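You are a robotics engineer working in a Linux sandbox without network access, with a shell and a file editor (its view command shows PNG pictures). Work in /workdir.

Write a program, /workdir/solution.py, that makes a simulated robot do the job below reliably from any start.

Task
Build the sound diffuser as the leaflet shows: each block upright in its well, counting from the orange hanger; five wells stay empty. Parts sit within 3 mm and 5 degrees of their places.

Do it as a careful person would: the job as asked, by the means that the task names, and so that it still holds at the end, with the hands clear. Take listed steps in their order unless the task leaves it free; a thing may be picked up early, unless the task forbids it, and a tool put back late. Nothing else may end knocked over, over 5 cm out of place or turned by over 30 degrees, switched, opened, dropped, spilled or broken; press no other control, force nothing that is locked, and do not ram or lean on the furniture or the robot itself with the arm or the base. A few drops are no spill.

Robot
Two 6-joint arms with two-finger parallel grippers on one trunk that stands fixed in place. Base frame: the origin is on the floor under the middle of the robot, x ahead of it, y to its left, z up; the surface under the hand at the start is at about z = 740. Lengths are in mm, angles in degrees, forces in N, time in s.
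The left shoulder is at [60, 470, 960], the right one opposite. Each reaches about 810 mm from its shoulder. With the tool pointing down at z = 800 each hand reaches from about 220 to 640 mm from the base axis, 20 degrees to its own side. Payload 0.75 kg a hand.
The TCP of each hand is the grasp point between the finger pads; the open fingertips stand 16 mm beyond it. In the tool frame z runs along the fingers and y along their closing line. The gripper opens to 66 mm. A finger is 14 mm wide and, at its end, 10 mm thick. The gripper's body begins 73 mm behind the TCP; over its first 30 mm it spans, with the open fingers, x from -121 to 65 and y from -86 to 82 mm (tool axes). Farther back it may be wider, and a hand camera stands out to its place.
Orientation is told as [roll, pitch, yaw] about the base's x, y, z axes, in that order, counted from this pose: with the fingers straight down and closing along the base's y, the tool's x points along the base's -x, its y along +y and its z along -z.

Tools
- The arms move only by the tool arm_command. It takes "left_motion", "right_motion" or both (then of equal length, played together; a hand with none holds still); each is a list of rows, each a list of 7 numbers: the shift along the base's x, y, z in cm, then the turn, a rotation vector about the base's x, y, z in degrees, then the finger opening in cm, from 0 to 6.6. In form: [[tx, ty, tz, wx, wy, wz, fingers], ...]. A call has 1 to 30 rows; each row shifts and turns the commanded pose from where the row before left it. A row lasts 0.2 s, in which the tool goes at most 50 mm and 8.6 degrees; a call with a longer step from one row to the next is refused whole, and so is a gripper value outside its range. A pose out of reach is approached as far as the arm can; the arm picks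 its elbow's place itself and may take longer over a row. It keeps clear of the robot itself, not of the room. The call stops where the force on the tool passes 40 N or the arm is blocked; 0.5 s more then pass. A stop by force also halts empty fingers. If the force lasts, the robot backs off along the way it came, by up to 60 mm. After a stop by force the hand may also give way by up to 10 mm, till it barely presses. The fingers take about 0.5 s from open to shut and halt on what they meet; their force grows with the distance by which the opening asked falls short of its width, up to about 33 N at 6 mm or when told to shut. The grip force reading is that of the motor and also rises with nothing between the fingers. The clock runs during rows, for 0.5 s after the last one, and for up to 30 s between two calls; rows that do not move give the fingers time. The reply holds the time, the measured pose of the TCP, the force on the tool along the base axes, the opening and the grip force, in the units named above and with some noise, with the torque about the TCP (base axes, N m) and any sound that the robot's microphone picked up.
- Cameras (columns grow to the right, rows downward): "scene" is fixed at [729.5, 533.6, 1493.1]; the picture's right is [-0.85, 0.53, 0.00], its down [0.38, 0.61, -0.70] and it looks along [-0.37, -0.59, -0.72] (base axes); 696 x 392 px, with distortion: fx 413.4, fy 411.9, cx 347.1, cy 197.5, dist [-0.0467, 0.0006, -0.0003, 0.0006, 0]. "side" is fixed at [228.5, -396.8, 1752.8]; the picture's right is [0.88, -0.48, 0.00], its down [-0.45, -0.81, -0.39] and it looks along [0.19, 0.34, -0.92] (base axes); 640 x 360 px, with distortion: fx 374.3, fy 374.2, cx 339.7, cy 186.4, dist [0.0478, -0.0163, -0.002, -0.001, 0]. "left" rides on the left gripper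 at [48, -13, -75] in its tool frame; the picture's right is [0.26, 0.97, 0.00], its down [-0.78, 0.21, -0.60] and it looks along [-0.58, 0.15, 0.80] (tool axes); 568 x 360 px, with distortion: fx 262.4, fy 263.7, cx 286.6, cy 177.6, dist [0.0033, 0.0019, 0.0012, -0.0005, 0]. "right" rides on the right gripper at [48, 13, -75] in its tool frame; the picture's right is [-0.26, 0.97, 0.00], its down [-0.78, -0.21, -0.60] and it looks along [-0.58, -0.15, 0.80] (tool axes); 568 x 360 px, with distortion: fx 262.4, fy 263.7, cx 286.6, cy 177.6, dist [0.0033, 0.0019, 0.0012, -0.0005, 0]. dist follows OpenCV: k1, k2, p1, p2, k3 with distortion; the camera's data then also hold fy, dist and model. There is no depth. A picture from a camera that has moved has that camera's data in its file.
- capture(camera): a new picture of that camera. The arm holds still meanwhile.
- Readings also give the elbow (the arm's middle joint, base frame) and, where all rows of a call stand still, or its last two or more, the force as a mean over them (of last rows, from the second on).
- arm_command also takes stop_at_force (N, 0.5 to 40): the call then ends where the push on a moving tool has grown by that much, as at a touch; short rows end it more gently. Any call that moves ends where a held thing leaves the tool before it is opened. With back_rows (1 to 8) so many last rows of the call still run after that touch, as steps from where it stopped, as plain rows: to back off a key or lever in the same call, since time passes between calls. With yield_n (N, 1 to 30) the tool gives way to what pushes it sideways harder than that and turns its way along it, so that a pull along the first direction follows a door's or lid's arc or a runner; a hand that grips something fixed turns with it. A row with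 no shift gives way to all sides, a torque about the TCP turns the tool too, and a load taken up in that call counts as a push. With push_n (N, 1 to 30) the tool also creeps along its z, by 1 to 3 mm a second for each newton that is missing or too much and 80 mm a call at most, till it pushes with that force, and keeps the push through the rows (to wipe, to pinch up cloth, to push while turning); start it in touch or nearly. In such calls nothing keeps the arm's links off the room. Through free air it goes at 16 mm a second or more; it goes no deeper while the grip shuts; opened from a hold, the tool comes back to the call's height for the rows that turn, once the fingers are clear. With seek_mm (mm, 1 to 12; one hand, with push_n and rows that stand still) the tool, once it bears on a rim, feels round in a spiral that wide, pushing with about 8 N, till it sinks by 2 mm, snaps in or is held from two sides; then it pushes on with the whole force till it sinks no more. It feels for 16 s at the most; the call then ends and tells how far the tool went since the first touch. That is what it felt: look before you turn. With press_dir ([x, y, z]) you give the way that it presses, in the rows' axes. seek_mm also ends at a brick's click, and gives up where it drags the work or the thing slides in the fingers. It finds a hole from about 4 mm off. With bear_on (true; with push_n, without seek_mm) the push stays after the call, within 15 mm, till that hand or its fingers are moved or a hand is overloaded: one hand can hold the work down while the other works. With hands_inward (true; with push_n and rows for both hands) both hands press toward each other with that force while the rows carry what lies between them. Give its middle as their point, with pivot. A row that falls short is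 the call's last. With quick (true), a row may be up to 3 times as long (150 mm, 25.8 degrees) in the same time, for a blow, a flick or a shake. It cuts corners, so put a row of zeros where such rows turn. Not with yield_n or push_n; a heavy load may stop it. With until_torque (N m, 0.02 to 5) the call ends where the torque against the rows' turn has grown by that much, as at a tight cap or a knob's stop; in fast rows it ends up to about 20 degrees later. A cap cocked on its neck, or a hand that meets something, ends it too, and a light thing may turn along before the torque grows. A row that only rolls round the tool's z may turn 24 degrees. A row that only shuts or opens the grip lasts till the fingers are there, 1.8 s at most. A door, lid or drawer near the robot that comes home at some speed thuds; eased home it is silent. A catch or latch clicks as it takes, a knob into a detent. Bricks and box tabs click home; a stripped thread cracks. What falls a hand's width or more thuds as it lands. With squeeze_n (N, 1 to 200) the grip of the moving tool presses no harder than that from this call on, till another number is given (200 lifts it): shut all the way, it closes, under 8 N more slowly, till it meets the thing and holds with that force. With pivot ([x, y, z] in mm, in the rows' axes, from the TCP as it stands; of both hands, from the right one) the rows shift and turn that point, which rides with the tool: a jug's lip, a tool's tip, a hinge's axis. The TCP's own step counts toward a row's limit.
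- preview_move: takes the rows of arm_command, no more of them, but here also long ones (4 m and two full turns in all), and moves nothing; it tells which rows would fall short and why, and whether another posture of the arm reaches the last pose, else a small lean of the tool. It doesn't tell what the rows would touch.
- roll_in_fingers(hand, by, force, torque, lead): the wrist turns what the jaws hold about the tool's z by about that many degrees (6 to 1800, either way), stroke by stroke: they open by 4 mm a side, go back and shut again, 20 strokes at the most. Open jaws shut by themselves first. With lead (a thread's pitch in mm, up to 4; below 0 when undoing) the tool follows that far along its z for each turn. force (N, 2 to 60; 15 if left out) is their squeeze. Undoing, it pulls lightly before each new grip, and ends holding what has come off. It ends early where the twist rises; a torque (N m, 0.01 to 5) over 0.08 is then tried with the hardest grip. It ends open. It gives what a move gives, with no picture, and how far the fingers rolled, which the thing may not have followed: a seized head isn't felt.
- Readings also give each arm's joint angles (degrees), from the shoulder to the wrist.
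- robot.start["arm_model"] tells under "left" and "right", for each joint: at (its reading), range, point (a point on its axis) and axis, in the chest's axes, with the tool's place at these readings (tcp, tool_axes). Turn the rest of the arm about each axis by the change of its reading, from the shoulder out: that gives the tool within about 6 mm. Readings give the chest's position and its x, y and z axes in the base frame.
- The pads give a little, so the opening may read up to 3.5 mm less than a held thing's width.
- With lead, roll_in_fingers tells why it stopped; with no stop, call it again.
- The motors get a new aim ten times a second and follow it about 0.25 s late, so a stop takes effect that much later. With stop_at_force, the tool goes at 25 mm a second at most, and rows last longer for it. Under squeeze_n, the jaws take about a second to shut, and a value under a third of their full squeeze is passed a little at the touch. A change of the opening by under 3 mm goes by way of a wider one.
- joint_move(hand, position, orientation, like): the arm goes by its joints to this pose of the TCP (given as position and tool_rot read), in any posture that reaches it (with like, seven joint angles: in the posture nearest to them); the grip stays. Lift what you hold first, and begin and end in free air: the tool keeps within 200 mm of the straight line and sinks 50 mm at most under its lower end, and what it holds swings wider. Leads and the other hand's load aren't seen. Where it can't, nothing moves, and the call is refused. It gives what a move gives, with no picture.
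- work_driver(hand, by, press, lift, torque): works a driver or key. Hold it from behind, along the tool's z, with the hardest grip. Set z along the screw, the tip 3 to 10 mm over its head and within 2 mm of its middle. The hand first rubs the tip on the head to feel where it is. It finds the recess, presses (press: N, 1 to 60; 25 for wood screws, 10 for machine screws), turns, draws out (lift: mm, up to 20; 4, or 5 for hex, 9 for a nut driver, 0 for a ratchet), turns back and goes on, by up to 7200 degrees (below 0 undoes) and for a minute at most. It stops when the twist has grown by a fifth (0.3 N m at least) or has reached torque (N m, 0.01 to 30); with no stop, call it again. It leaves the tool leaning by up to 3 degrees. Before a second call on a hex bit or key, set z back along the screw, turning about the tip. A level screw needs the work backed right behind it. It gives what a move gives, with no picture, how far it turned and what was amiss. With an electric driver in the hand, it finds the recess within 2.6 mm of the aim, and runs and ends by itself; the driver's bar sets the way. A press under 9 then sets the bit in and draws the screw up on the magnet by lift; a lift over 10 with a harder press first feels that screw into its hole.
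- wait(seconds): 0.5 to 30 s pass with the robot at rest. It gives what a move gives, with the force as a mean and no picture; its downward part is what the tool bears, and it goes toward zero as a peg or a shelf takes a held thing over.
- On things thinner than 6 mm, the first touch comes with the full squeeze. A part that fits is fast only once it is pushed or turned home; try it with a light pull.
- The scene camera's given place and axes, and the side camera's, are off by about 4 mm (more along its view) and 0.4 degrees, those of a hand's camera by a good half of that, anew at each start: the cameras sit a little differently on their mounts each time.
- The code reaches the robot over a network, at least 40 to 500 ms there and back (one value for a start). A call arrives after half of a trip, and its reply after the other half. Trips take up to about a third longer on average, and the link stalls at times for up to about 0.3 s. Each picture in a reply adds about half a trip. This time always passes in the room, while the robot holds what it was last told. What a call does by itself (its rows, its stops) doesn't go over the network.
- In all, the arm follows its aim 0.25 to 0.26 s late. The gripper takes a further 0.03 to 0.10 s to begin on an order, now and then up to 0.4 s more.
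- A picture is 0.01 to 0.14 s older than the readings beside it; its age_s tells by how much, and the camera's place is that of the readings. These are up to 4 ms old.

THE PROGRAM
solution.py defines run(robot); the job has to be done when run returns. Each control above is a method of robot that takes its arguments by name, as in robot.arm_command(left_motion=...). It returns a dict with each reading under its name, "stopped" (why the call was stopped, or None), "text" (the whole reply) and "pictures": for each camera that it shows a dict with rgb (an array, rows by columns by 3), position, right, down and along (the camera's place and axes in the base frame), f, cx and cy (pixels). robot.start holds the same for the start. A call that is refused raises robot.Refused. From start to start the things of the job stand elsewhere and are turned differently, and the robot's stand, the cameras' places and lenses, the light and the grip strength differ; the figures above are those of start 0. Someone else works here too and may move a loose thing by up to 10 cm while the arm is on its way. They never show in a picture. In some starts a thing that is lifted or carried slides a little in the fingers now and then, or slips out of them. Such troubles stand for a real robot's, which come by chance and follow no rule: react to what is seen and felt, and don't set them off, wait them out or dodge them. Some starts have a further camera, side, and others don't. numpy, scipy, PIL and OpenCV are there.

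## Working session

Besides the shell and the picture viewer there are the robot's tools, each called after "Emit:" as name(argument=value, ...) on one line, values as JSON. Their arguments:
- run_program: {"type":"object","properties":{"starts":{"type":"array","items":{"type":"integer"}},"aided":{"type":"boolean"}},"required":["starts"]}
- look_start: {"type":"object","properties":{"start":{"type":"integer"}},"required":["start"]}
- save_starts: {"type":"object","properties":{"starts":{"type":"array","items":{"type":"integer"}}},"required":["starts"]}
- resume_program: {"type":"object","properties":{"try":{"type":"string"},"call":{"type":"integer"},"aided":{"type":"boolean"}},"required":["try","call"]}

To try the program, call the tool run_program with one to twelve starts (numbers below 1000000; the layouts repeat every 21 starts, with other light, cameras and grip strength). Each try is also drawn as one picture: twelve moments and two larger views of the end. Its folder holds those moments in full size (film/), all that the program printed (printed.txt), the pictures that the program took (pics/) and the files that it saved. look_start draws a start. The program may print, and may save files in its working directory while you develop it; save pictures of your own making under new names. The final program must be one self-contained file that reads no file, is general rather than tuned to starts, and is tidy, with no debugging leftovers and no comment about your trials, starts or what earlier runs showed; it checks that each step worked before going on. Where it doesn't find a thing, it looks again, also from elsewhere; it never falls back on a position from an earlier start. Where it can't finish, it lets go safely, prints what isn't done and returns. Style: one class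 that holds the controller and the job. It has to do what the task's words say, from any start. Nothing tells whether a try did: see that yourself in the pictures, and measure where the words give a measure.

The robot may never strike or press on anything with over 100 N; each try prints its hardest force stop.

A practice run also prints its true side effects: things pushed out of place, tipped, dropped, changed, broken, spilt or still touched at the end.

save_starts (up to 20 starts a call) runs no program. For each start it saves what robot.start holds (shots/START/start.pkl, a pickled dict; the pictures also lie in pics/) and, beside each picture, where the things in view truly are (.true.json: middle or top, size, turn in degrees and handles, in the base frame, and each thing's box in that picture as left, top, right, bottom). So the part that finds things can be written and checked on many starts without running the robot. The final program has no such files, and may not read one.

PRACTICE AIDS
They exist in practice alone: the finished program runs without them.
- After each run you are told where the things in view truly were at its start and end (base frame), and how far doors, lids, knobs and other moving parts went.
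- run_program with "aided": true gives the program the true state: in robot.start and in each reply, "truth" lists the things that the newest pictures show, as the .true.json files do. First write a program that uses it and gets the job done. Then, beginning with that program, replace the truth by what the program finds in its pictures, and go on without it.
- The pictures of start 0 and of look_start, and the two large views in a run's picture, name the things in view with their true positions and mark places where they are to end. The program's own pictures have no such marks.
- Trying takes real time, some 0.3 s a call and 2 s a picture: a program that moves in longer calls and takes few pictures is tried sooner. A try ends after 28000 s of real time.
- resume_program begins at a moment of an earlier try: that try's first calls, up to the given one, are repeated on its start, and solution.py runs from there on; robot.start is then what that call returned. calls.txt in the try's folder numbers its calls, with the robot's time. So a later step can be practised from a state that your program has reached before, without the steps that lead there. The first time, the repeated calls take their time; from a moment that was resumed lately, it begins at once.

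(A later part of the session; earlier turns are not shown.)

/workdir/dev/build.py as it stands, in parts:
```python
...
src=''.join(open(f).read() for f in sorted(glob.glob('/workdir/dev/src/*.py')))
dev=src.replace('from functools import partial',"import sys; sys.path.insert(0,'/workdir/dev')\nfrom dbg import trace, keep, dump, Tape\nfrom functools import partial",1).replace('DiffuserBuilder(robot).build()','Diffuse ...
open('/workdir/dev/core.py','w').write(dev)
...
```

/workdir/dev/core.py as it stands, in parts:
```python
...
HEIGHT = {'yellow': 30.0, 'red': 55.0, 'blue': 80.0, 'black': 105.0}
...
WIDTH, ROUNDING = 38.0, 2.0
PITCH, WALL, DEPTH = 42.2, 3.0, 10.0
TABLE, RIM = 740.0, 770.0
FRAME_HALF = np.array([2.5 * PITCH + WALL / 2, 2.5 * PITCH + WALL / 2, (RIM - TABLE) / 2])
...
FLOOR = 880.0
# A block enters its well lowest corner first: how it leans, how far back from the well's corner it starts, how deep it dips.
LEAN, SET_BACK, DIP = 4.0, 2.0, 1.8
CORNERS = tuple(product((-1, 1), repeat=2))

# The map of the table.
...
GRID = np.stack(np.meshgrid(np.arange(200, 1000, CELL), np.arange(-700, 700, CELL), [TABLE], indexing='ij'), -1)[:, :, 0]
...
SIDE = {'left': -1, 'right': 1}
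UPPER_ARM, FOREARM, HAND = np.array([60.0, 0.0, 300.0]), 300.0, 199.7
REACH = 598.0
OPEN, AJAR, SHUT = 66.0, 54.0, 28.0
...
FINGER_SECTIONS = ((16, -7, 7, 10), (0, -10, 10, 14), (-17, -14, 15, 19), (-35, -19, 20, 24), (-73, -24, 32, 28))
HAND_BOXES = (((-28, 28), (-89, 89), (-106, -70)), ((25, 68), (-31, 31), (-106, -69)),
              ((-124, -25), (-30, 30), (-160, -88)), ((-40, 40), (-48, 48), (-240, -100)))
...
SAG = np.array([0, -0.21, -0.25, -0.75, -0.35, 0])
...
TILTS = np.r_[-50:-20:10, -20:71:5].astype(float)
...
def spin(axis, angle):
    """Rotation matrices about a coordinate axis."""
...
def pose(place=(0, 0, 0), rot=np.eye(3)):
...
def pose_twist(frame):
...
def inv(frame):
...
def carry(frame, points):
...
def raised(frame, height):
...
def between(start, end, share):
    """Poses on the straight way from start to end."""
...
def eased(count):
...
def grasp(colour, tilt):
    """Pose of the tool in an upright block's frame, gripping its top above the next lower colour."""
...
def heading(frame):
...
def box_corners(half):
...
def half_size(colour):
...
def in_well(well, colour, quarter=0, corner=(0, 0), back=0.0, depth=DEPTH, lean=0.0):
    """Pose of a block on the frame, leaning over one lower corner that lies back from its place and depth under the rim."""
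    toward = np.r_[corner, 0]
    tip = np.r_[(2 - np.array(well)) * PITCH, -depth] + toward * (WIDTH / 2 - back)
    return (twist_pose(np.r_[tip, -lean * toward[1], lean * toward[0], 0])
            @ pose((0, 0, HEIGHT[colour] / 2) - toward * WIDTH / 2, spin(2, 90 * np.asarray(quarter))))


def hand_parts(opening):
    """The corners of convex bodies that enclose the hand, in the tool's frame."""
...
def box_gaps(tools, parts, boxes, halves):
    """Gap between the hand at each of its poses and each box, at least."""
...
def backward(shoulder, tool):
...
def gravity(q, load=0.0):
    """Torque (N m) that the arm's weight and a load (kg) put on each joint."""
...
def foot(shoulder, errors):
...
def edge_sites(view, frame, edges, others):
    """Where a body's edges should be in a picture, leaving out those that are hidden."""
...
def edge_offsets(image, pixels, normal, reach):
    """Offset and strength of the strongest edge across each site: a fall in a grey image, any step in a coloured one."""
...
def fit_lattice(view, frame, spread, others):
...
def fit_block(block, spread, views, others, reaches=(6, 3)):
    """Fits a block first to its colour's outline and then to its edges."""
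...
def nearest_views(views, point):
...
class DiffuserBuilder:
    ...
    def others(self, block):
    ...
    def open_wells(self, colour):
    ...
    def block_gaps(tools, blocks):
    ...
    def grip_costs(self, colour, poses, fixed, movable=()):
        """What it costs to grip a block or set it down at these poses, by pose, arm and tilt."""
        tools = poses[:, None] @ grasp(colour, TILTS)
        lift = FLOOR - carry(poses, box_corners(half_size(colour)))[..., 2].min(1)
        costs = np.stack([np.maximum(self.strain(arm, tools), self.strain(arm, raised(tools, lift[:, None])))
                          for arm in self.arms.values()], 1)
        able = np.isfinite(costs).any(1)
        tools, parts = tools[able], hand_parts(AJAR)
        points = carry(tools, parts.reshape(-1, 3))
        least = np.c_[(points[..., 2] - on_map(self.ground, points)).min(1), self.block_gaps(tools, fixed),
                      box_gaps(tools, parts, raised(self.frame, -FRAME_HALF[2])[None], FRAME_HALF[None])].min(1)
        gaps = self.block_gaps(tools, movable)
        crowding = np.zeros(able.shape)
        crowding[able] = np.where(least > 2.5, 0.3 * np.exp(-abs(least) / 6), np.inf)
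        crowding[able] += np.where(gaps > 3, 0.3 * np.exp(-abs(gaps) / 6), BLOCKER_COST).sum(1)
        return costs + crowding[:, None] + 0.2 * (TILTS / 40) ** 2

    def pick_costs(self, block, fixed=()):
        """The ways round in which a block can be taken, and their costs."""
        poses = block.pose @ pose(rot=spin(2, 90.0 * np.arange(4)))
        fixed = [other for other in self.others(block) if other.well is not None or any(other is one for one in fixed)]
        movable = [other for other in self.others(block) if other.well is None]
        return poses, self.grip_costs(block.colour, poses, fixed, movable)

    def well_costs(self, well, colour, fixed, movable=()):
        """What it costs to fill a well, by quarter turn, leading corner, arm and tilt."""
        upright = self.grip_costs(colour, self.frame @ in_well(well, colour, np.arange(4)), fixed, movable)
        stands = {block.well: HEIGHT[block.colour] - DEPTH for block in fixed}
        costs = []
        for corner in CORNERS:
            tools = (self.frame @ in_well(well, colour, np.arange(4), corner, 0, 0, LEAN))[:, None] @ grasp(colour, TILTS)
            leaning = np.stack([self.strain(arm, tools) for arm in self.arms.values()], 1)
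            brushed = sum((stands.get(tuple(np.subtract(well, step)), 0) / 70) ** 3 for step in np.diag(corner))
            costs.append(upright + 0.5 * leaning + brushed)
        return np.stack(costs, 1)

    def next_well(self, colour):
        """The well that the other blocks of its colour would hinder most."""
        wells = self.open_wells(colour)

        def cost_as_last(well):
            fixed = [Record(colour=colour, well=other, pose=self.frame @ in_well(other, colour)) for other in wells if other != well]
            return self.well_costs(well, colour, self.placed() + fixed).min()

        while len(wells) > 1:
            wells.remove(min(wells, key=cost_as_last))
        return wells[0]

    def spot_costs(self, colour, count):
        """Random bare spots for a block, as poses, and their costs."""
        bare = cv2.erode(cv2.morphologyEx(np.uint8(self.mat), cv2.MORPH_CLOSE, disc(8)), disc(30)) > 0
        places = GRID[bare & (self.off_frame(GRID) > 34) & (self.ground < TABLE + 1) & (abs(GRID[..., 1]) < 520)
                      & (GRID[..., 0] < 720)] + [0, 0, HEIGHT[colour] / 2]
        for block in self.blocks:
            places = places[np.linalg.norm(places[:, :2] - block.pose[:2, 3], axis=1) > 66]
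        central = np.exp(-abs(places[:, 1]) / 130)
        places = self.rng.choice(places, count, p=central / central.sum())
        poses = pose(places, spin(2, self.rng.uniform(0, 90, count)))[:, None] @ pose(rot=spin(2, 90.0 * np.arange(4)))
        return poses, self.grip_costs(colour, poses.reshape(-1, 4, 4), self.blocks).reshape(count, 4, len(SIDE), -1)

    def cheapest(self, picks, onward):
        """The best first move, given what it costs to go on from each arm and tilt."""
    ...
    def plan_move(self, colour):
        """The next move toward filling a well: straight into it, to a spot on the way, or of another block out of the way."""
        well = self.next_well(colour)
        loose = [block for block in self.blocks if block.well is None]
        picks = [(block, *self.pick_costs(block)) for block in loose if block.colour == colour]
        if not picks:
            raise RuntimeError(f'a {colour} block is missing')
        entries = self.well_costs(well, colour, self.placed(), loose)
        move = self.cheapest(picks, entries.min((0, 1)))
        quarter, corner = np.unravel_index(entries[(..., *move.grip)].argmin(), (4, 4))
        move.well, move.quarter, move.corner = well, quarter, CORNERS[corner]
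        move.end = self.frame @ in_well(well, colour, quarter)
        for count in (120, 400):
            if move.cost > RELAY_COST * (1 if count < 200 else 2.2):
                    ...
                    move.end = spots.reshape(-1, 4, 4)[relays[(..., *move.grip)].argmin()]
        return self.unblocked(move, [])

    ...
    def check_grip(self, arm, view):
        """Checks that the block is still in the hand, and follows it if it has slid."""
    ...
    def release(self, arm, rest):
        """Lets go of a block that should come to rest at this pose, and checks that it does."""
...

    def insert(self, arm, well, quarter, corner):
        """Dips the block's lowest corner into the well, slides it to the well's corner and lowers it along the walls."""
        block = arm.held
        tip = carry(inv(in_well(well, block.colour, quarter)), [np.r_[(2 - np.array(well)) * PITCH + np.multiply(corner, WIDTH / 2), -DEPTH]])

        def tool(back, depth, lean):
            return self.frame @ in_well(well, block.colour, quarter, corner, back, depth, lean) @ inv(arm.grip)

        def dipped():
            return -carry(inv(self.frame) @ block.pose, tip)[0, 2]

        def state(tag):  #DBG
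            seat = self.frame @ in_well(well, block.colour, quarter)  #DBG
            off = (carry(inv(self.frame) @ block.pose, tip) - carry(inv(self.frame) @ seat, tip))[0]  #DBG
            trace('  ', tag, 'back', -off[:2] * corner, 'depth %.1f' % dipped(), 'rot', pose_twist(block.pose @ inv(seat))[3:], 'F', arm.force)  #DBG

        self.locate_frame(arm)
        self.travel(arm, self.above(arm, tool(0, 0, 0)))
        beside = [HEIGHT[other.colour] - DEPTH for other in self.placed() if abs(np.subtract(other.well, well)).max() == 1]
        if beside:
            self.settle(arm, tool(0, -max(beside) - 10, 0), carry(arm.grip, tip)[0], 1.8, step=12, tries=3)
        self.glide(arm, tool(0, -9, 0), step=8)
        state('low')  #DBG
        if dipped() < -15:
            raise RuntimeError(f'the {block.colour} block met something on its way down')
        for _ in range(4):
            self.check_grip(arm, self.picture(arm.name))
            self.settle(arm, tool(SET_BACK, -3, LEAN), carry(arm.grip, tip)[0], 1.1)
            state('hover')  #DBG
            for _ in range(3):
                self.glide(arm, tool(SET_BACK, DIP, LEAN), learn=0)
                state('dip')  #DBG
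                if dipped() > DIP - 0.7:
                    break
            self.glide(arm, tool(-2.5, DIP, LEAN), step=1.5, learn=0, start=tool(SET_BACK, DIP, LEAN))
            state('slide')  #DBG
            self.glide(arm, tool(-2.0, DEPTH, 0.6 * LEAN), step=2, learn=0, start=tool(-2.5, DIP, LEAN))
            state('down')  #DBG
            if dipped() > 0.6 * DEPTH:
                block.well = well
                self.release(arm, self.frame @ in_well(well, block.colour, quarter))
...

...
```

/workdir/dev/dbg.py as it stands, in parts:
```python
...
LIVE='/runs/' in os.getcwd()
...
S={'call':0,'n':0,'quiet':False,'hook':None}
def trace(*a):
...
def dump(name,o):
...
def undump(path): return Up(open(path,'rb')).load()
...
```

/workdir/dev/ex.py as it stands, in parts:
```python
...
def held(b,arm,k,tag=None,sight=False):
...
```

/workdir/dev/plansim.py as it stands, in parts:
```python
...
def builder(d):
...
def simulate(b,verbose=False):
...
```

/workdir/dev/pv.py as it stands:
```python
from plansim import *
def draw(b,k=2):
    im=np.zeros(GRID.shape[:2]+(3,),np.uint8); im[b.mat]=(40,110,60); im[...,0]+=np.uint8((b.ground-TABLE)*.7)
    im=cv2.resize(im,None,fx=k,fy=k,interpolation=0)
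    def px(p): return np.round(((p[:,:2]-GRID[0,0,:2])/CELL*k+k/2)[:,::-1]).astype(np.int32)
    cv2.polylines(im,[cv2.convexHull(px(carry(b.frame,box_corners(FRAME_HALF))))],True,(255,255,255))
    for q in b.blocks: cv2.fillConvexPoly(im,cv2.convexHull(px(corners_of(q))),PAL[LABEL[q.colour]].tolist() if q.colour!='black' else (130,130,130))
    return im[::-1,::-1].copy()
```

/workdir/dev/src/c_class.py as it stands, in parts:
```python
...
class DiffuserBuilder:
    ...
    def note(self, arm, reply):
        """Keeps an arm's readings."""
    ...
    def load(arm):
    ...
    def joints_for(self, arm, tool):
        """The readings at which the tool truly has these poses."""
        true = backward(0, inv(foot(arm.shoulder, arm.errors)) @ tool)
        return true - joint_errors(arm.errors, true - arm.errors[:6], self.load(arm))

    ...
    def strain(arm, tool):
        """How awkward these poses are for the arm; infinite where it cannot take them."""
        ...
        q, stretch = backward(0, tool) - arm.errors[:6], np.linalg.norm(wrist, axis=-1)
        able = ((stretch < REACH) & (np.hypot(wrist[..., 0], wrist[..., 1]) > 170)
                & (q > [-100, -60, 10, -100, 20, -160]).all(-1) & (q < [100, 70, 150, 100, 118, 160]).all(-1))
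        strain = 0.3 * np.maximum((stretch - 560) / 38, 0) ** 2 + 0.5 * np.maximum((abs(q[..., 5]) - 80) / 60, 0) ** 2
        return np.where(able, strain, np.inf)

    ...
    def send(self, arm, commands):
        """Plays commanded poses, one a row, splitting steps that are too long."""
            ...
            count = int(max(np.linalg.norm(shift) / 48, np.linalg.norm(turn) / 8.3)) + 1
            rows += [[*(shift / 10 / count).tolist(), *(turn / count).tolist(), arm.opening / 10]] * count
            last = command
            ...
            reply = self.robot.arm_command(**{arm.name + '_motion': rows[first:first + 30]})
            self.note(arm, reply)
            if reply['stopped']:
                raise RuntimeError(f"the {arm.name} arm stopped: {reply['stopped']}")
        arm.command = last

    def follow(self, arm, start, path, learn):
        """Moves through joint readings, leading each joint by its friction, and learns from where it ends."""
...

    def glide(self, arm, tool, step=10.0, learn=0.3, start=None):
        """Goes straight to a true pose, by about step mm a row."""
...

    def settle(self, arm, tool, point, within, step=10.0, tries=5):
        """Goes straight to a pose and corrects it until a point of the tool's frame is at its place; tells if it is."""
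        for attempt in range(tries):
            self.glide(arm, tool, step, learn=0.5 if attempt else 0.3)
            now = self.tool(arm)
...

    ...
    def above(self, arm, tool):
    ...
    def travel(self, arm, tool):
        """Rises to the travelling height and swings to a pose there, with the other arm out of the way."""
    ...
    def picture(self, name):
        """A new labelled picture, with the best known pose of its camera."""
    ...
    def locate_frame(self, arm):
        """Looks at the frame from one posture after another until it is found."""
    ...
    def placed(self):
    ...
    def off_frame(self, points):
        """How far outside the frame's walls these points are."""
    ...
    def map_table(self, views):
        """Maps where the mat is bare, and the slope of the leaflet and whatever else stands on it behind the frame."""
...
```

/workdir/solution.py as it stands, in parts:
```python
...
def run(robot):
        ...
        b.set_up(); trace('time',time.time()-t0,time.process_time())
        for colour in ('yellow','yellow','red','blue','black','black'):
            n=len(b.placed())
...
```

```bash
cd /workdir/runs; grep -v found 012_start5/out.txt | cut -c1-170; for s in 4 6 8; do echo == $s; tail -14 012_start$s/out.txt | cut -c1-170; done
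```

```text
  28 calibrated left 12 12 [  1.2   0.2   0.1  -2.9  -3.3  -0.4  -0.   -0.2  -0.5   0.1 -17.9   7.2   1.2  -0.    0.4   2.2  -0.8   2.2  -0.    0.   -0. ]
  53 calibrated right 12 12 [ 0.4 -0.4  0.1 -1.2 -1.4 -0.5  0.  -0.  -0.1 -0.1 -4.8  5.3  0.1 -0.1  0.4  0.6  3.4  3.  -0.2  0.1  0.1]
  53 frame [ 464. -126.  770.] 0.0
  86 survey [5, 5, 5, 5]
  86 time 196.77639150619507 28.666967743
  86 MOVE yellow right tilt 25.0 from [354.  39.] 126 to ((1, 0), (-1, -1)) 0 cost 0.4
  90   confirm [-0.6  0.8 -0.  -0.  -0.   0.2] 56 68 votes 52 1
  91    settle [0.5 0.4 1. ] [ 0.  -0.3  0. ] F [ -7.  -11.    3.5]
  93   gripped 37.2 lies [ 1.8 -0.3  0.7  0.  -0.2  0.2] fit [ 1.5  0.3  0.   0.1 -0.  -0. ] 53 58
  93   grip [-0.1  0.   0.1  0.1 -0.5  0. ] 58 59 [0.5 0.4 0.1] gap 37.2
  97   grip [ 0.2  0.  -0.4  0.  -2.7 -0. ] 50 60 [0.5 0.5 0.1] gap 37.2
  97   frame [0.2 0.2 0. ] 101 101 [0.1 0.1 0.1] 0 37
  99    low back [0.9 1.4] depth -10.7 rot [ 0.3 -0.3 -0. ] F [1.5 1.4 3.7]
 100   grip [-0.1 -0.1 -0.1 -0.  -2.3 -0. ] 55 60 [0.4 0.5 0.1] gap 37.2
 101    settle [ 0.2 -0.3 -3.4] [-0.2  0.2 -0. ] F [10.6 10.6 -4.9]
 102    settle [ 0.1 -0.9 -2.4] [-0.2 -0.  -0.2] F [ 7.3  7.9 -4.5]
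 103    settle [-0.5 -0.6 -1.1] [ 0.1 -0.1  0.2] F [10.4 10.7 -4. ]
 103    hover back [1.5 1.4] depth -1.9 rot [ 4.1 -4.1  0.2] F [10.4 10.7 -4. ]
 104    dip back [2.3 2.6] depth -0.6 rot [ 4.2 -4.1 -0.2] F [ -7.8 -10.1   1.9]
 105    dip back [3.8 4.5] depth -1.9 rot [ 4.4 -4.4 -0.1] F [-1.7 -2.3  2.7]
 106    dip back [2.3 2.6] depth 0.9 rot [ 4.1 -4.2 -0. ] F [1.2 1.5 1.7]
 107    slide back [-2.1 -1.3] depth 0.9 rot [ 3.9 -4.3  0.1] F [10.5 11.2 -4.6]
 108    down back [-0.4 -0.2] depth 4.8 rot [ 3.  -3.2 -0.1] F [-8.7 -7.9  2.4]
 110   grip [-0.1 -0.1 -0.2 -0.  -2.3 -0. ] 54 60 [0.5 0.5 0.2] gap 37.2
 111    settle [ 1.9 -0.4 -1.3] [-0.2  0.1 -0.3] F [ 9.9 11.2 -4.2]
 112    settle [ 2.   0.8 -0.3] [ 0.  -0.1 -0.4] F [ 9.4 11.3 -4.2]
 113    settle [-0.   0.4  1.1] [ 0.2 -0.   0.2] F [ 6.6  7.1 -5.1]
 113    hover back [2.  2.4] depth -4.1 rot [ 4.2 -4.   0.2] F [ 6.6  7.1 -5.1]
 114    dip back [3.  3.6] depth -2.6 rot [ 4.5 -4.3  0.1] F [-5.3 -7.3  2.4]
 115    dip back [4.  4.9] depth -3.7 rot [ 4.7 -4.5  0.1] F [1.3 1.  1.3]
 116    dip back [1.6 2.9] depth -1.2 rot [ 4.1 -4.2  0.1] F [-1.1 -1.4  1.6]
 117    slide back [-1.6 -0.9] depth 1.1 rot [ 4.  -4.3 -0.1] F [10.4 10.9 -4.2]
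 118    down back [-0.5 -0.2] depth 4.0 rot [ 3.  -2.9 -0.1] F [-7.6 -8.8  2. ]
 120   grip [-0.1 -0.1 -0.2 -0.  -2.3 -0. ] 51 60 [0.4 0.5 0.2] gap 37.2
 121    settle [ 0.5 -0.3  0.1] [-0.2 -0.   0.1] F [10.4 11.  -4.1]
 121    hover back [2.5 1.7] depth -3.1 rot [ 3.8 -4.   0.1] F [10.4 11.  -4.1]
 122    dip back [1.9 2.7] depth 0.1 rot [ 4.3 -4.4 -0.1] F [1.1 1.3 1.9]
 123    dip back [1.8 2.7] depth 1.0 rot [ 4.2 -4.4 -0.2] F [-5.7 -6.8  1.5]
 124    dip back [2.1 3.3] depth -0.8 rot [ 4.1 -4.2 -0. ] F [-9.3 -9.5  2.7]
 125    slide back [-1.6 -0.4] depth 1.1 rot [ 4.2 -4.2  0.2] F [10.  10.3 -4.7]
 126    down back [-0.3 -0.1] depth 4.4 rot [ 3.1 -3.  -0. ] F [-8.  -8.5  2.2]
 128   grip [-0.1 -0.1 -0.1 -0.1 -2.  -0. ] 45 60 [0.5 0.5 0.2] gap 37.2
 129    settle [ 1.3 -0.3 -1.3] [-0.1 -0.1 -0.2] F [ 8.3 11.7 -6. ]
 130    settle [-0.1 -1.4 -1.8] [-0.4  0.3 -0. ] F [ 2.6  3.8 -4.4]
 131    settle [ 0.4 -0.4 -0.9] [-0.2 -0.  -0.1] F [ 5.6  5.3 -4.9]
 131    hover back [2.4 1.6] depth -2.1 rot [ 3.8 -4.  -0.1] F [ 5.6  5.3 -4.9]
 132    dip back [3.6 3.3] depth -1.4 rot [ 4.4 -4.6  0. ] F [1.8 0.4 2.6]
 133    dip back [3.  4.4] depth -1.0 rot [ 4.6 -4.2  0. ] F [-9.4 -9.9  2.2]
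 134    dip back [1.6 1.5] depth 3.0 rot [ 3.9 -4.   0.1] F [-1.2 -1.1  1.1]
 135    slide back [-0.8 -0.5] depth 1.2 rot [ 4.  -4.3 -0.2] F [10.8 10.7 -4.3]
 136    down back [-0.   0.4] depth 6.1 rot [ 2.8 -3.   0.2] F [-9.4 -9.4  1.8]
 139   confirm [-2.2  0.2 -0.  -0.   0.   0.1] 52 58 votes 44 1
 139 MOVE yellow right tilt 5.0 from [321. -62.] -10 to ((0, 4), (-1, -1)) 90 cost 0.2
 143   confirm [-0.4  0.2  0.   0.  -0.  -0.1] 69 80 votes 66 0
 144    settle [-1.  -0.1 -0.3] [-0.  -0.   0.3] F [ 1.2 -0.1  3.3]
 146   gripped 37.3 lies [-1.  -0.  -0.5  0.1 -0.2  0.1] fit [ 0.1  0.4 -0.   0.  -0.   0.1] 38 60
 146   grip [ 0.3 -0.2 -0.1  0.   1.8  0. ] 48 61 [0.4 0.6 0.2] gap 37.3
 149   grip [ 0.1 -0.2 -0.2 -0.  -0.9 -0.1] 57 60 [0.3 0.6 0.2] gap 37.3
 149   frame [ 0.2  0.1 -0. ] 102 102 [0.1 0.1 0.1] 0 35
 151    low back [0.6 1.3] depth -10.5 rot [0.4 0.  0.1] F [1.7 1.1 3.5]
 152   grip [ 0.2 -0.1 -0.3  0.1  0.2 -0.2] 47 60 [0.3 0.6 0.2] gap 37.3
 153    settle [-0.1  0.7 -1. ] [0.2 0.2 0.1] F [12.3  6.2 -3. ]
 153    hover back [1.9 2.7] depth -2.0 rot [ 4.2 -3.8  0.1] F [12.3  6.2 -3. ]
 154    dip back [1.9 1.7] depth 1.4 rot [ 4.1 -4.2 -0.4] F [0.9 0.5 2.5]
 155    slide back [-2.6 -1.1] depth 0.4 rot [ 4.2 -4.  -0.1] F [11.9  5.2 -3.7]
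 156    down back [-0.5 -0.7] depth 6.7 rot [ 2.7 -3.  -0.2] F [-9.9 -4.9  1.8]
 159   confirm [-1.7  1.6 -0.   0.   0.  -0.2] 68 80 votes 48 11
 159 MOVE red right tilt 20.0 from [ 401. -308.] 0 to ((0, 2), (-1, -1)) 0 cost 0.1
 163   confirm [-0.1  0.2 -0.   0.  -0.  -0.5] 71 84 votes 68 1
 164    settle [-1.2  0.1 -1.6] [-0.1  0.2 -0. ] F [-4.5 -1.9  4.1]
 166   gripped 36.9 lies [ 0.2  0.3 -1.2  0.  -0.2  0. ] fit [ 1.6  0.1  0.   0.1 -0.   0.2] 53 67
 166   grip [-0.6  0.1  0.6  0.1 -0.4  0. ] 53 67 [0.4 0.4 0.1] gap 36.9
 169   grip [-0.5  0.1  0.3  0.  -0.6 -0.1] 58 67 [0.4 0.4 0.2] gap 36.9
 169   frame [-0.3 -0.1  0. ] 95 95 [0.1 0.1 0.1] 0 28
 171    low back [1.8 0.3] depth -14.0 rot [ 0.3 -0.3 -0.1] F [1.4 0.6 2.5]
 172   grip [-0.4  0.1  0.4  0.1 -0.4  0. ] 59 67 [0.4 0.4 0.1] gap 36.9
 173    settle [-0.6  0.3  0.4] [-0.2  0.1  0.2] F [11.1  8.4 -4.2]
 173    hover back [1.4 2.3] depth -3.4 rot [ 3.8 -3.9  0.2] F [11.1  8.4 -4.2]
 174    dip back [3. 2.] depth -0.8 rot [ 4.  -4.2  0.2] F [0.5 1.7 3.1]
 175    dip back [2.4 1.8] depth 1.2 rot [ 4.  -4.   0.2] F [-1.1 -0.2  3.2]
 176    slide back [-1.  -1.2] depth 1.2 rot [ 4.3 -4.1  0.1] F [ 9.6  8.2 -3.8]
 177    down back [ 0.2 -0.4] depth 6.6 rot [ 2.8 -3.1  0.4] F [-8.4 -7.5  1.4]
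 180   confirm [-1.4  0.1 -0.   0.   0.   0.1] 73 74 votes 61 1
 180 MOVE blue right tilt 40.0 from [314. 119.] 102 to ((0, 0), (1, -1)) 0 cost 0.5
 184   confirm [-0.8  0.1 -0.   0.  -0.  -1. ] 54 58 votes 31 4
 185    settle [0.  0.  2.5] [0.2 0.2 0.4] F [-0.3 -1.5  3.6]
 187   gripped 37.3 lies [ 0.3 -0.1  2.7 -0.3 -0.3  0.2] fit [ 0.9  0.2 -0.   0.1 -0.   0.2] 48 51
 187   grip [-0.3  0.1  0.2  0.  -0.5  0.1] 49 52 [0.5 0.3 0.2] gap 37.3
 190   grip [-0.7  0.1  0.2 -0.1  0.2  0.1] 39 52 [0.5 0.3 0.2] gap 37.3
 190   frame [ 0.3 -0.2 -0.1] 99 99 [0.1 0.1 0.1] 0 30
 192    settle [2.  0.3 2.3] [ 0.  -0.4 -0. ] F [2.  1.4 2.9]
 193    settle [-0.2 -0.6 -1.1] [-0.2 -0.  -0.1] F [-0.5 -1.8  0.3]
 194    low back [-0.   0.8] depth -11.8 rot [ 0.3 -0.3 -0.1] F [0.4 0.5 2.4]
 195   grip [-0.2  0.   0.1 -0.1 -0.6  0.1] 40 51 [0.6 0.4 0.6] gap 37.3
 196    settle [ 0.2 -0.6 -1.2] [-0.2 -0.2 -0.1] F [-1.2  0.1 -4.8]
 196    hover back [1.8 1.4] depth -1.8 rot [ 3.8  3.8 -0.1] F [-1.2  0.1 -4.8]
 197    dip back [2.8 2.7] depth 0.9 rot [ 4.4  4.  -0.2] F [0.  1.3 3.1]
 198    dip back [2.2 3.4] depth -0.2 rot [ 4.5  4.  -0.2] F [-6.4 -6.   0.9]
 199    dip back [0.7 3. ] depth -0.8 rot [4.2 3.7 0.4] F [-7.5 -9.2  1.4]
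 200    slide back [-1.3 -0.4] depth 1.2 rot [4.2 4.  0.3] F [ 7.2 10.9 -2.7]
 201    down back [0.3 0.1] depth 8.9 rot [2.6 2.3 0.3] F [-1.4 -3.5  2.1]
 204   confirm [-2.9  0.3 -0.   0.  -0.  -0.3] 51 53 votes 41 0
 204 MOVE black right tilt 25.0 from [ 589. -377.] 65 to ((1, 1), (-1, -1)) 0 cost 0.2
 209   confirm [ 0.2  0.3 -0.   0.  -0.  -0.4] 71 71 votes 59 0
 210    settle [-1.4 -0.  -0.8] [ 0.2  0.  -0.1] F [ 1.1 -0.1  3. ]
 212   gripped 37.2 lies [-0.9  3.  -1.   0.3 -0.2  0.2] fit [ 0.4 -0.6  0.  -0.6  0.   0.4] 53 65
 212   grip [-0.6 -0.   0.7 -0.4 -0.2 -0. ] 64 64 [0.5 0.4 0.1] gap 37.2
 215   grip [-0.7 -0.1  0.5 -0.4 -0.4  0.1] 58 66 [0.5 0.4 0.2] gap 37.2
 215   frame [ 0.2 -0.1  0. ] 104 104 [0.1 0.1 0.1] 0 27
 217    settle [1.3 0.7 1. ] [ 0.1 -0.4 -0.1] F [1.1 0.9 2.8]
 218    low back [0.8 0.6] depth -9.9 rot [-0.1 -0.1  0. ] F [1.3 1.  2.5]
 219   grip [-0.4 -0.1  0.4 -0.2  0.6  0. ] 56 64 [0.5 0.4 0.2] gap 37.2
 220    settle [ 1.4 -0.3 -2. ] [-0.1 -0.1 -0.1] F [ 9.3 10.4 -3.1]
 221    settle [-0.3 -1.  -2.5] [-0.2  0.3 -0.1] F [ 5.   6.3 -5. ]
 222    settle [0.4 0.5 0.2] [ 0.2 -0.   0. ] F [ 8.9  8.6 -3.3]
 222    hover back [2.4 2.5] depth -3.2 rot [ 4.2 -4.   0. ] F [ 8.9  8.6 -3.3]
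 223    dip back [2.4 3.5] depth 0.7 rot [ 4.2 -4.3 -0.1] F [0.5 0.3 2.3]
 224    dip back [1.9 2.3] depth 1.4 rot [ 3.9 -4.1 -0.2] F [-8.  -6.2  0. ]
 225    slide back [-1.2 -1.1] depth 2.2 rot [ 4.1 -4.3  0.1] F [ 9.4 10.9 -4.1]
 226    down back [-0.9 -0.7] depth 6.4 rot [ 2.6 -2.9  0. ] F [-6.7 -5.7 -0.1]
 229   confirm [-2.4  0.8 -0.   0.   0.  -0.1] 55 70 votes 51 4
 229 MOVE black right tilt 25.0 from [ 416. -404.] 46 to ((2, 0), (-1, -1)) 0 cost 0.2
 233   confirm [ 0.1  0.2 -0.   0.  -0.  -0.5] 71 74 votes 60 0
 234    settle [-2.2  0.5 -1.8] [ 0.2  0.4 -0.2] F [0.6 1.2 3.4]
 235    settle [ 0.  -0.7  1.3] [-0.  -0.1 -0.3] F [-0.9 -0.4 -5.2]
 237   gripped 37.3 lies [-0.3 -1.2  2.  -0.3 -0.2 -0.3] fit [ 0.8  0.3  0.   0.3 -0.  -0. ] 63 64
 237   grip [-0.6  0.1  0.6  0.1  0.4 -0.1] 58 63 [0.5 0.4 0.2] gap 37.3
 240   grip [-0.2 -0.1  0.3 -0.1 -0.8  0. ] 61 64 [0.5 0.4 0.2] gap 37.3
 240   frame [ 0.2  0.2 -0. ] 90 90 [0.1 0.1 0.1] 0 27
 242    settle [2.6 0.3 0. ] [ 0.2 -0.3 -0.3] F [2.1 4.4 2.8]
 243    settle [-0.7 -1.1 -1.7] [-0.2  0.3  0.1] F [ 6.3  8.3 -1.3]
 244    low back [1.9 1.4] depth -13.1 rot [ 0.4 -0.5  0.1] F [1.  1.8 3.6]
 245   grip [ 0.4 -0.  -0.1 -0.1 -0.6 -0.1] 62 66 [0.5 0.4 0.1] gap 37.3
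 246    settle [1.  1.8 2.8] [ 0.1 -0.1  0. ] F [ 8.3 10.9 -2.9]
 247    settle [-0.1  0.9  0.7] [ 0.  -0.2  0. ] F [ 8.6 10.1 -2.3]
 247    hover back [1.9 2.9] depth -3.7 rot [ 4.  -4.2  0. ] F [ 8.6 10.1 -2.3]
 248    dip back [2.4 3. ] depth -0.2 rot [ 4.1 -4.3  0.2] F [0.1 0.5 1.6]
 249    dip back [1.4 1.7] depth 1.9 rot [ 3.8 -4.1  0.2] F [-2.8 -3.6  1.7]
 250    slide back [-1.4 -0.7] depth 1.2 rot [ 4.3 -4.2  0.2] F [ 8.8 10.6 -2.4]
 251    down back [-0.2 -0.3] depth 7.8 rot [ 2.9 -2.8  0.3] F [-7.5 -8.9  0.4]
 254   confirm [-2.3  0.3 -0.   0.   0.   0.5] 60 67 votes 29 7
 256 time 546.3207678794861 35.149402047
== 4
 160    dip back [3.2 2. ] depth -0.4 rot [ 4.2 -4.5  0. ] F [-0.2 -0.1  2.2]
 161    dip back [3.3 1.8] depth -0.6 rot [ 4.1 -4.4 -0.1] F [-5.1 -4.8  1. ]
 162    dip back [3.4 1.8] depth -0.8 rot [ 4.1 -4.4 -0.1] F [-5.7 -5.   2.1]
 163    slide back [-0.9 -1.7] depth 0.6 rot [ 4.2 -4.2 -0.2] F [12.2 12.  -4.6]
 164    down back [-0.1 -0.7] depth 5.0 rot [ 2.7 -2.8  0.1] F [-11.8 -10.4   1.7]
 165 Traceback (most recent call last):
  File "solution.py", line 17, in run
    else: b.insert(move.arm, move.well, move.quarter, move.corner); break
          ~~~~~~~~^^^^^^^^^^^^^^^^^^^^^^^^^^^^^^^^^^^^^^^^^^^^^^^^
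  File "/workdir/dev/core.py", line 1141, in insert
    raise RuntimeError(f'the {block.colour} block did not go into its well')
RuntimeError: the yellow block did not go into its well

 165 time 379.81533765792847 35.478449433
== 6
 129    settle [ 0.4 -0.5  1.6] [-0.1 -0.3  0.2] F [-0.1  1.6 -4. ]
 129    hover back [2.4 1.5] depth -4.6 rot [ 3.9 -4.2  0.2] F [-0.1  1.6 -4. ]
 130    dip back [1.  3.4] depth 2.8 rot [ 4.  -3.9 -0.1] F [-4.4  4.7  1.6]
 131    slide back [-1.5 -2.8] depth 0.2 rot [ 3.9 -4.1  0.2] F [-8.7 11.5  1. ]
 132    down back [ 0.3 -5.9] depth 1.8 rot [ 2.  -3.5 -0.6] F [-4.8  4.7  9.1]
 133 Traceback (most recent call last):
  File "solution.py", line 17, in run
    else: b.insert(move.arm, move.well, move.quarter, move.corner); break
          ~~~~~~~~^^^^^^^^^^^^^^^^^^^^^^^^^^^^^^^^^^^^^^^^^^^^^^^^
  File "/workdir/dev/core.py", line 1141, in insert
    raise RuntimeError(f'the {block.colour} block did not go into its well')
RuntimeError: the yellow block did not go into its well

 133 time 322.512179851532 31.71660261
== 8
 145    dip back [3.2 2.4] depth -1.4 rot [ 4.3 -4.4 -0. ] F [-6.6 -7.1  3.9]
 146    dip back [3.1 3. ] depth -1.5 rot [ 4.5 -4.2 -0.1] F [-5.  -3.4  1.3]
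 147    dip back [2.6 2.8] depth -1.5 rot [ 4.2 -4.1  0.2] F [ 1.  -0.1  2.6]
 148    slide back [-1.7 -1.7] depth 0.5 rot [ 4.1 -4.4  0. ] F [11.1 10.7 -4.3]
 149    down back [-1.  -0.3] depth 5.1 rot [ 2.9 -2.8 -0.1] F [ -7.9 -10.6   1.8]
 150 Traceback (most recent call last):
  File "solution.py", line 17, in run
    else: b.insert(move.arm, move.well, move.quarter, move.corner); break
          ~~~~~~~~^^^^^^^^^^^^^^^^^^^^^^^^^^^^^^^^^^^^^^^^^^^^^^^^
  File "/workdir/dev/core.py", line 1141, in insert
    raise RuntimeError(f'the {block.colour} block did not go into its well')
RuntimeError: the yellow block did not go into its well

 150 time 358.97209095954895 31.501990569
```

```bash
cd /workdir/dev; python - <<'E'
from pv import *
import core
for s in (4,5,6,8):
    R={n:[] for n in SIDE}
    for f in sorted(glob.glob(f'../runs/012_start{s}/views/*.pkl')):
        v,fr,bl,arms=undump(f)
        if v.name in SIDE:
            a=Record(**arms[v.name]); o=backward(a.shoulder,a.command); g=gravity(a.q,v.load); R[v.name].append(np.r_[o-a.q-SAG*g,a.drag,g])
    for n,r in R.items():
        r=np.array(r); np.set_printoptions(precision=2)
        up=np.array([r[r[:,6+j]>0,j].mean() for j in range(6)]); dn=np.array([r[r[:,6+j]<0,j].mean() for j in range(6)])
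        sd=np.array([np.std(r[:,j]-np.where(r[:,6+j]>0,up[j],dn[j])) for j in range(6)])
        print(s,n[0],len(r),'half',(up-dn)/2,'mid',(up+dn)/2,'sd',sd)
# well depth
for s in (4,5):
    d,V=undump(f'../runs/012_start{s}/'+[f for f in os.listdir(f'../runs/012_start{s}') if f.startswith('survey')][0]); b=builder(d)
    for D in (10,11,12,13):
        core.DEPTH=D; m=np.array([(lambda f:(f.matched,f.shown))(fit_lattice(v,b.frame,[2]*3+[.7]*3,[])) for v in V[:24]]).sum(0)
        E=[]
        for v in V[:24]:
            p,px,n,o=edge_sites(v,b.frame,lattice_edges,[]); off,st=edge_offsets(v.rgb.mean(2,dtype=np.float32),px,n,2.5); E+=list(off[(p[:,2]<-1)&(st>5)])
        print(s,D,m,np.median(E).round(2),len(E))
    Z=[]
    for k in b.blocks:
        f=fit_block(k,(8,8,3,.01,.01,15),nearest_views(V,k.pose[:3,3]),b.others(k)); Z.append(f.pose[2,3]-k.pose[2,3])
    print('block z',np.mean(Z),np.std(Z))
E
```

```text
4 l 24 half [0.32 0.73 0.52 0.09 0.14 0.28] mid [-0.05  0.54  0.25  0.07  0.02 -0.17] sd [0.08 0.29 0.51 0.16 0.36 0.22]
4 r 31 half [0.25 0.76 0.48 0.07 0.15 0.36] mid [ 0.03  0.43  0.59 -0.06 -0.1   0.11] sd [0.08 0.27 0.44 0.13 0.34 0.18]
5 l 20 half [0.35 0.54 0.23 0.06 0.28 0.29] mid [-0.05  0.19  1.37 -0.07 -0.65 -0.09] sd [0.09 0.49 1.08 0.14 0.53 0.22]
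5 r 53 half [0.34 0.77 0.45 0.04 0.12 0.26] mid [-0.08  0.41  0.38  0.01  0.12  0.03] sd [0.12 0.33 0.43 0.28 0.28 0.28]
6 l 27 half [0.3  0.84 0.39 0.14 0.02 0.41] mid [ 0.03  0.22  0.75 -0.01 -0.1   0.05] sd [0.14 0.29 0.52 0.2  0.27 0.21]
6 r 20 half [0.32 0.66 0.27 0.09 0.09 0.41] mid [-0.01  0.39  0.65  0.08 -0.24  0.  ] sd [0.07 0.39 0.76 0.12 0.38 0.12]
8 l 20 half [0.27 0.79 0.39 0.06 0.13 0.4 ] mid [-0.06  0.48  0.4  -0.09  0.03 -0.08] sd [0.1  0.23 0.33 0.11 0.23 0.16]
8 r 31 half [ 0.29  0.77  0.29  0.09 -0.02  0.36] mid [-0.02  0.53  0.38  0.12  0.06 -0.1 ] sd [0.07 0.23 0.36 0.18 0.28 0.25]
4 10 [6230 6238] -0.19 1995
4 11 [6287 6295] 0.28 2048
4 12 [6252 6338] 0.68 2083
4 13 [5911 6362] 1.1 2100
block z 0.7524380649090971 0.513032624003212
5 10 [5437 5457] -0.18 1795
5 11 [5475 5498] 0.26 1827
5 12 [5458 5533] 0.71 1835
5 13 [5139 5521] 1.13 1841
block z 0.5921317662350702 0.6330638973003324
```

```bash
cd /workdir/dev; python - <<'E'
def sub(p,*pairs):
    s=open(p).read()
    for a,b in zip(pairs[::2],pairs[1::2]):
        assert a in s,(p,a); s=s.replace(a,b)
    open(p,'w').write(s)
open('ed.py','w').write('''def sub(p,*pairs):
    p='/workdir/dev/src/'+{'a':'a_geometry','b':'b_vision','c':'c_class','d':'d_job'}[p]+'.py'; s=open(p).read()
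    for a,b in zip(pairs[::2],pairs[1::2]):
        assert s.count(a)==1,(p,s.count(a),a); s=s.replace(a,b)
    open(p,'w').write(s)
def cut(p,start,end,new):
    p='/workdir/dev/src/'+{'a':'a_geometry','b':'b_vision','c':'c_class','d':'d_job'}[p]+'.py'; s=open(p).read()
    assert s.count(start)==1,(start,s.count(start)); a=s.index(start); b=s.index(end,a+1) if end else len(s)
    open(p,'w').write(s[:a]+new+s[b:])
''')
E
python - <<'E'
from ed import *
sub('a',"42.2, 3.0, 10.0","42.2, 3.0, 11.0","740.0, 770.0","740.0, 769.0","REACH = 598.0","REACH = 603.5",
"CORNERS = tuple(product((-1, 1), repeat=2))\n","","LEAN, SET_BACK, DIP = 4.0, 2.0, 1.8","LEAN, SET_BACK, DIP = 4.0, 2.0, 2.0",
"    tip = np.r_[(2 - np.array(well)) * PITCH, -depth] + toward * (WIDTH / 2 - back)\n","    tip = np.r_[(2 - np.array(well)) * PITCH + np.multiply(corner, WIDTH / 2 - back), -depth]\n",
"(((-28, 28), (-89, 89), (-106, -70)), ((25, 68), (-31, 31), (-106, -69)),","(((-27, 27), (-88, 88), (-106, -71)), ((25, 66), (-29, 29), (-106, -71)),")
sub('c','''        """The readings at which the tool truly has these poses."""
        true = backward(0, inv(foot(arm.shoulder, arm.errors)) @ tool)
''','''        """The readings at which the tool truly has these poses, drawn in toward the shoulder where they are out of reach."""
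        tool = inv(foot(arm.shoulder, arm.errors)) @ tool
        wrist = tool[..., :3, 3] - tool[..., :3, 2] * HAND
        share = np.sqrt((REACH ** 2 - wrist[..., 2:] ** 2) / (wrist[..., :2] ** 2).sum(-1, keepdims=True))
        tool[..., :2, 3] -= np.maximum(1 - share, 0) * wrist[..., :2]
        true = backward(0, tool)
''',"(stretch < REACH)","(stretch < REACH - 2)",
"strain = 0.3 * np.maximum((stretch - 560) / 38, 0) ** 2 +","strain = 0.6 * np.maximum((stretch - 540) / 60, 0) ** 4 +",
"rows += [[*(shift / 10 / count).tolist(), *(turn / count).tolist(), arm.opening / 10]] * count","rows += [np.r_[shift / 10 / count, turn / count, arm.opening / 10].round(8).tolist()] * count",
"            self.note(arm, reply)\n","            self.note(arm, reply)\n            servo(self, arm, rows[first:first + 30], last, reply)  #DBG\n")
cut('c','    def glide(','    def settle(','''    def glide(self, arm, *tools, step=10.0, learn=0.3):
        """Goes straight through true poses, by about step mm a row."""
        way = self.tool(arm)[None]
        for tool in tools:
            twist = pose_twist(inv(way[-1]) @ tool)
            count = int(max(np.linalg.norm(twist[:3]) / step, np.linalg.norm(twist[3:]) / 2)) + 3
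            way = np.r_[way, between(way[-1], tool, eased(count))]
        path = self.joints_for(arm, way)
        self.follow(arm, path[0], path[1:], learn)

    def shift(self, arm, *steps):
        """Plain shifts of the commanded pose, the finest moves there are as long as no heavy joint turns back."""
        commands = [arm.command]
        for step in steps:
            commands += list(pose(np.outer(eased(int(np.linalg.norm(step) / 2.5) + 2), step)) @ commands[-1])
        self.send(arm, commands[1:])

''')
sub('c',"self.glide(arm, tool, step, learn","self.glide(arm, tool, step=step, learn")
cut('d','    def well_costs(','    def next_well(','''    def well_costs(self, well, colour, fixed, movable=()):
        """What it costs to fill a well, by quarter turn, leading corner, arm and tilt."""
        upright = self.grip_costs(colour, self.frame @ in_well(well, colour, np.arange(4)), fixed, movable)
        stands = {block.well: HEIGHT[block.colour] - DEPTH for block in fixed}
        costs = np.stack([upright, upright], 1)
        for hand, arm in enumerate(self.arms.values()):
            for index, corner in enumerate(self.leading_corners(arm)):
                tools = (self.frame @ in_well(well, colour, np.arange(4), corner, 0, 0, LEAN))[:, None] @ grasp(colour, TILTS)
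                brushed = sum((stands.get(tuple(well - step), 0) / 70) ** 3 for step in np.diag(corner))
                costs[:, index, hand] += 0.5 * self.strain(arm, tools) + brushed
        return costs

    def leading_corners(self, arm):
        """The two corners of a well toward which the arm can slide a block by turning its waist alone."""
        x, y, _ = carry(inv(self.frame), [arm.shoulder])[0]
        return np.sign([(y, -x), (-y, x)]).astype(int)

''')
sub('d',"lift = FLOOR - carry(poses, box_corners(half_size(colour)))[..., 2].min(1)\n        costs = np.stack([np.maximum(self.strain(arm, tools), self.strain(arm, raised(tools, lift[:, None])))\n                          for arm in self.arms.values()], 1)",
"costs = np.stack([np.maximum(self.strain(arm, tools), self.strain(arm, raised(tools, 90))) for arm in self.arms.values()], 1)",
"(abs(GRID[..., 1]) < 520)\n                      & (GRID[..., 0] < 720)]","(abs(GRID[..., 1]) < 450)\n                      & (GRID[..., 0] < self.frame[0, 3] + 130)]",
"argmin(), (4, 4))","argmin(), (4, 2))","CORNERS[corner]","self.leading_corners(move.arm)[corner]")
cut('d','    def pick_costs(','    def well_costs(','''    def pick_costs(self, block, fixed=()):
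        """The ways round in which a block can be taken, and their costs."""
        poses = block.pose @ pose(rot=spin(2, 90.0 * np.arange(4)))
        movable = [other for other in self.others(block) if other.well is None]
        return poses, self.grip_costs(block.colour, poses, self.placed() + list(fixed), movable)

''')
cut('d',"        return self.unblocked(move, [])",'    # ----','''        if move.well is not None:
            filled = Record(colour=colour, pose=move.end)
            for block in loose:
                if block is not move.block and self.off_frame(block.pose[:3, 3]) < 180:
                    if self.pick_costs(block, [filled])[1].min() > self.pick_costs(block)[1].min() + 0.8:
                        return self.aside(block, [move])
        return self.unblocked(move, [])

    def unblocked(self, move, waiting):
        """The move itself or, if a loose block is in its way, the move that takes that block aside."""
        if not np.isfinite(move.cost):
            raise RuntimeError(f'no arm can move the {move.block.colour} block')
        loose = [block for block in self.others(move.block) if block.well is None]
        gaps = self.block_gaps(np.array([move.start, move.end]) @ grasp(move.block.colour, move.tilt), loose).min(0)
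        return self.aside(loose[gaps.argmin()], waiting + [move]) if (gaps <= 3).any() else move

    def aside(self, block, waiting):
        """A move of a block to a spot where it hinders none of the waiting moves."""
        tools = np.array([end @ grasp(move.block.colour, move.tilt) for move in waiting for end in (move.start, move.end)])
        spots, costs = self.spot_costs(block.colour, 300)
        hinders = box_gaps(tools, hand_parts(AJAR), spots[:, 0], np.tile(half_size(block.colour), (len(spots), 1))).min(0) < 15
        costs += np.where(hinders, np.inf, np.exp(-self.off_frame(spots[:, 0, :3, 3]) / 80))[:, None, None, None]
        move = self.cheapest([(block, *self.pick_costs(block, [move.block for move in waiting]))], costs.min((0, 1)))
        move.end = spots.reshape(-1, 4, 4)[costs[(..., *move.grip)].argmin()]
        return self.unblocked(move, waiting)

''')
cut('d','    def insert(','    # ----','''    def insert(self, arm, well, quarter, corner):
        """Dips the block's lowest corner into the well, slides it to the well's corner and lowers it along the walls."""
        block, seat = arm.held, in_well(well, arm.held.colour, quarter)
        tip = carry(inv(seat), [seat[:3, 3] + np.r_[corner, -1] * half_size(block.colour)])

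        def tool(back, depth, lean):
            return self.frame @ in_well(well, block.colour, quarter, corner, back, depth, lean) @ inv(arm.grip)

        def tip_place():
            """How far the lowest corner is back from its place, and how deep under the rim."""
            place = carry(inv(self.frame) @ block.pose, tip)[0]
            return (carry(seat, tip)[0] - place)[:2] * corner, -place[2]

        def state(tag):  #DBG
            trace('  ', tag, 'back', tip_place()[0], 'depth %.1f' % tip_place()[1], 'rot', pose_twist(block.pose @ inv(self.frame @ seat))[3:], 'F', arm.force)  #DBG

        self.locate_frame(arm)
        self.travel(arm, self.above(arm, tool(0, 0, 0)))
        beside = [HEIGHT[other.colour] - DEPTH for other in self.placed() if abs(np.subtract(other.well, well)).max() == 1]
        if beside:
            self.settle(arm, tool(0, -max(beside) - 10, 0), carry(arm.grip, tip)[0], 2.0, step=12, tries=3)
        self.glide(arm, tool(0, -14, 0), step=10)
        state('low')  #DBG
        if tip_place()[1] < -22:
            raise RuntimeError(f'the {block.colour} block met something on its way down')
        for _ in range(8):
            across = spin(2, arm.q[0] + 90)[:, 0]
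            across *= np.sign(across @ self.frame[:3, :2] @ corner)
            shares = abs(across @ self.frame[:3, :2])
            back = SET_BACK + 2 * (shares - 0.7)
            self.glide(arm, tool(back + 2 * shares, -12, LEAN), tool(back, -3.5, LEAN), step=4)
            state('hover')  #DBG
            self.check_grip(arm, self.picture(arm.name))
            turned = pose_twist(self.tool(arm) @ inv(tool(back, 0, LEAN)))[3:]
            if abs(tip_place()[0] - back).max() > 1.4 or abs(turned).max() > 0.9 or tip_place()[1] > 0:
                continue
            for _ in range(4):
                if tip_place()[1] < DIP - 0.5:
                    self.shift(arm, (0, 0, tip_place()[1] - DIP))
                    state('dip')  #DBG
            if tip_place()[1] < DIP - 1:
                continue
            self.shift(arm, across * min(((tip_place()[0] + 2.6) / shares).max(), 8))
            state('slide')  #DBG
            self.shift(arm, (0, 0, tip_place()[1] - DEPTH + 1))
            state('down')  #DBG
            if tip_place()[1] > 0.6 * DEPTH:
                self.glide(arm, tool(0, DEPTH - 1, 0.5), learn=0)
                state('upright')  #DBG
                block.well = well
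                self.release(arm, self.frame @ seat)
                return
            self.glide(arm, tool(0, -12, LEAN), learn=0)
        raise RuntimeError(f'the {block.colour} block did not go into its well')

''')
E
cat >> dbg.py <<'E'
def servo(b,arm,rows,last,reply):
    if LIVE:
        with open('servo.pkl','ab') as f: pickle.dump((S['call'],arm.name,np.array(rows),last,arm.q,arm.read,arm.drag,arm.lead,arm.force,reply[arm.name+'_wrist_torque'],b.load(arm),arm.gap,reply[arm.name+'_grip_force'],reply['time_s']),f)
E
sed -i 's/import trace, keep, dump, Tape/import trace, keep, dump, servo, Tape/' build.py; python build.py
cat > allplan.py <<'E'
from pv import *
import dbg; dbg.S['quiet']=True
def get(s):
    g=sorted(glob.glob(f'../runs/*_start{s}/survey_*.pkl'))
    if not os.path.exists(f'b_{s}.pkl'):
        if not g: return
        run=os.path.dirname(g[-1]); d,V=undump(sorted(glob.glob(run+'/survey_*.pkl'))[0]); pickle.dump(builder(d),open(f'b_{s}.pkl','wb'))
    b=pickle.load(open(f'b_{s}.pkl','rb')); b.frame[2,3]=RIM; b.map_table([Record(labels=np.zeros((3,3),np.uint8)+6,pose=np.eye(4),lens=np.eye(3))]); return b
if __name__=='__main__':
  for s in map(int,sys.argv[1:]):
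    b=get(s)
    if b is None: continue
    print(s,len(b.blocks),simulate(b,len(sys.argv)==2),flush=True)
    if len(b.placed())<20:
        c=next(c for c in HEIGHT if b.open_wells(c)); print('    wells',b.open_wells(c),'stuck',[(k.colour,k.pose[:2,3].round(),round(heading(k.pose))) for k in b.blocks if k.well is None and not np.isfinite(b.pick_costs(k)[1].min())])
E
(python allplan.py 0 1 2 3 4 > o1.txt &  python allplan.py 5 6 7 8 20 > o2.txt; wait); cat o1.txt o2.txt; sed -i "s/('yellow','yellow','red','blue','black','black')/('yellow','yellow','red','blue','black')/" ../solution.py
```

```text
0 20 moves 25 aside 2 tilts 0..55 cpu 22
1 20 moves 27 aside 3 tilts 0..60 cpu 17
   FAIL no arm can move the yellow block 4
2 20 moves 6 aside 0 tilts -10..40 cpu 9
    wells [(2, 3)] stuck [('yellow', array([646.,  38.]), 19)]
   FAIL no arm can move the yellow block 4
3 20 moves 4 aside 0 tilts -20..30 cpu 5
    wells [(4, 1)] stuck [('red', array([687., -76.]), 0), ('yellow', array([673.,  91.]), 13)]
   FAIL no arm can move the yellow block 4
4 20 moves 6 aside 1 tilts 0..30 cpu 19
    wells [(4, 1)] stuck [('yellow', array([748., 319.]), 36)]
   FAIL no arm can move the yellow block 4
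5 20 moves 5 aside 0 tilts 0..30 cpu 10
    wells [(2, 3)] stuck [('yellow', array([671., -67.]), 40)]
   FAIL no arm can move the yellow block 4
6 20 moves 6 aside 1 tilts 0..40 cpu 15
    wells [(4, 1)] stuck [('red', array([643., -26.]), 75), ('yellow', array([661., -88.]), 77)]
7 20 moves 22 aside 2 tilts -30..50 cpu 8
8 20 moves 23 aside 2 tilts -15..50 cpu 11
   FAIL no arm can move the yellow block 0
20 19 moves 0 aside 0 tilts 0..0 cpu 5
    wells [(0, 4), (1, 0), (2, 3), (3, 2), (4, 1)] stuck []
```

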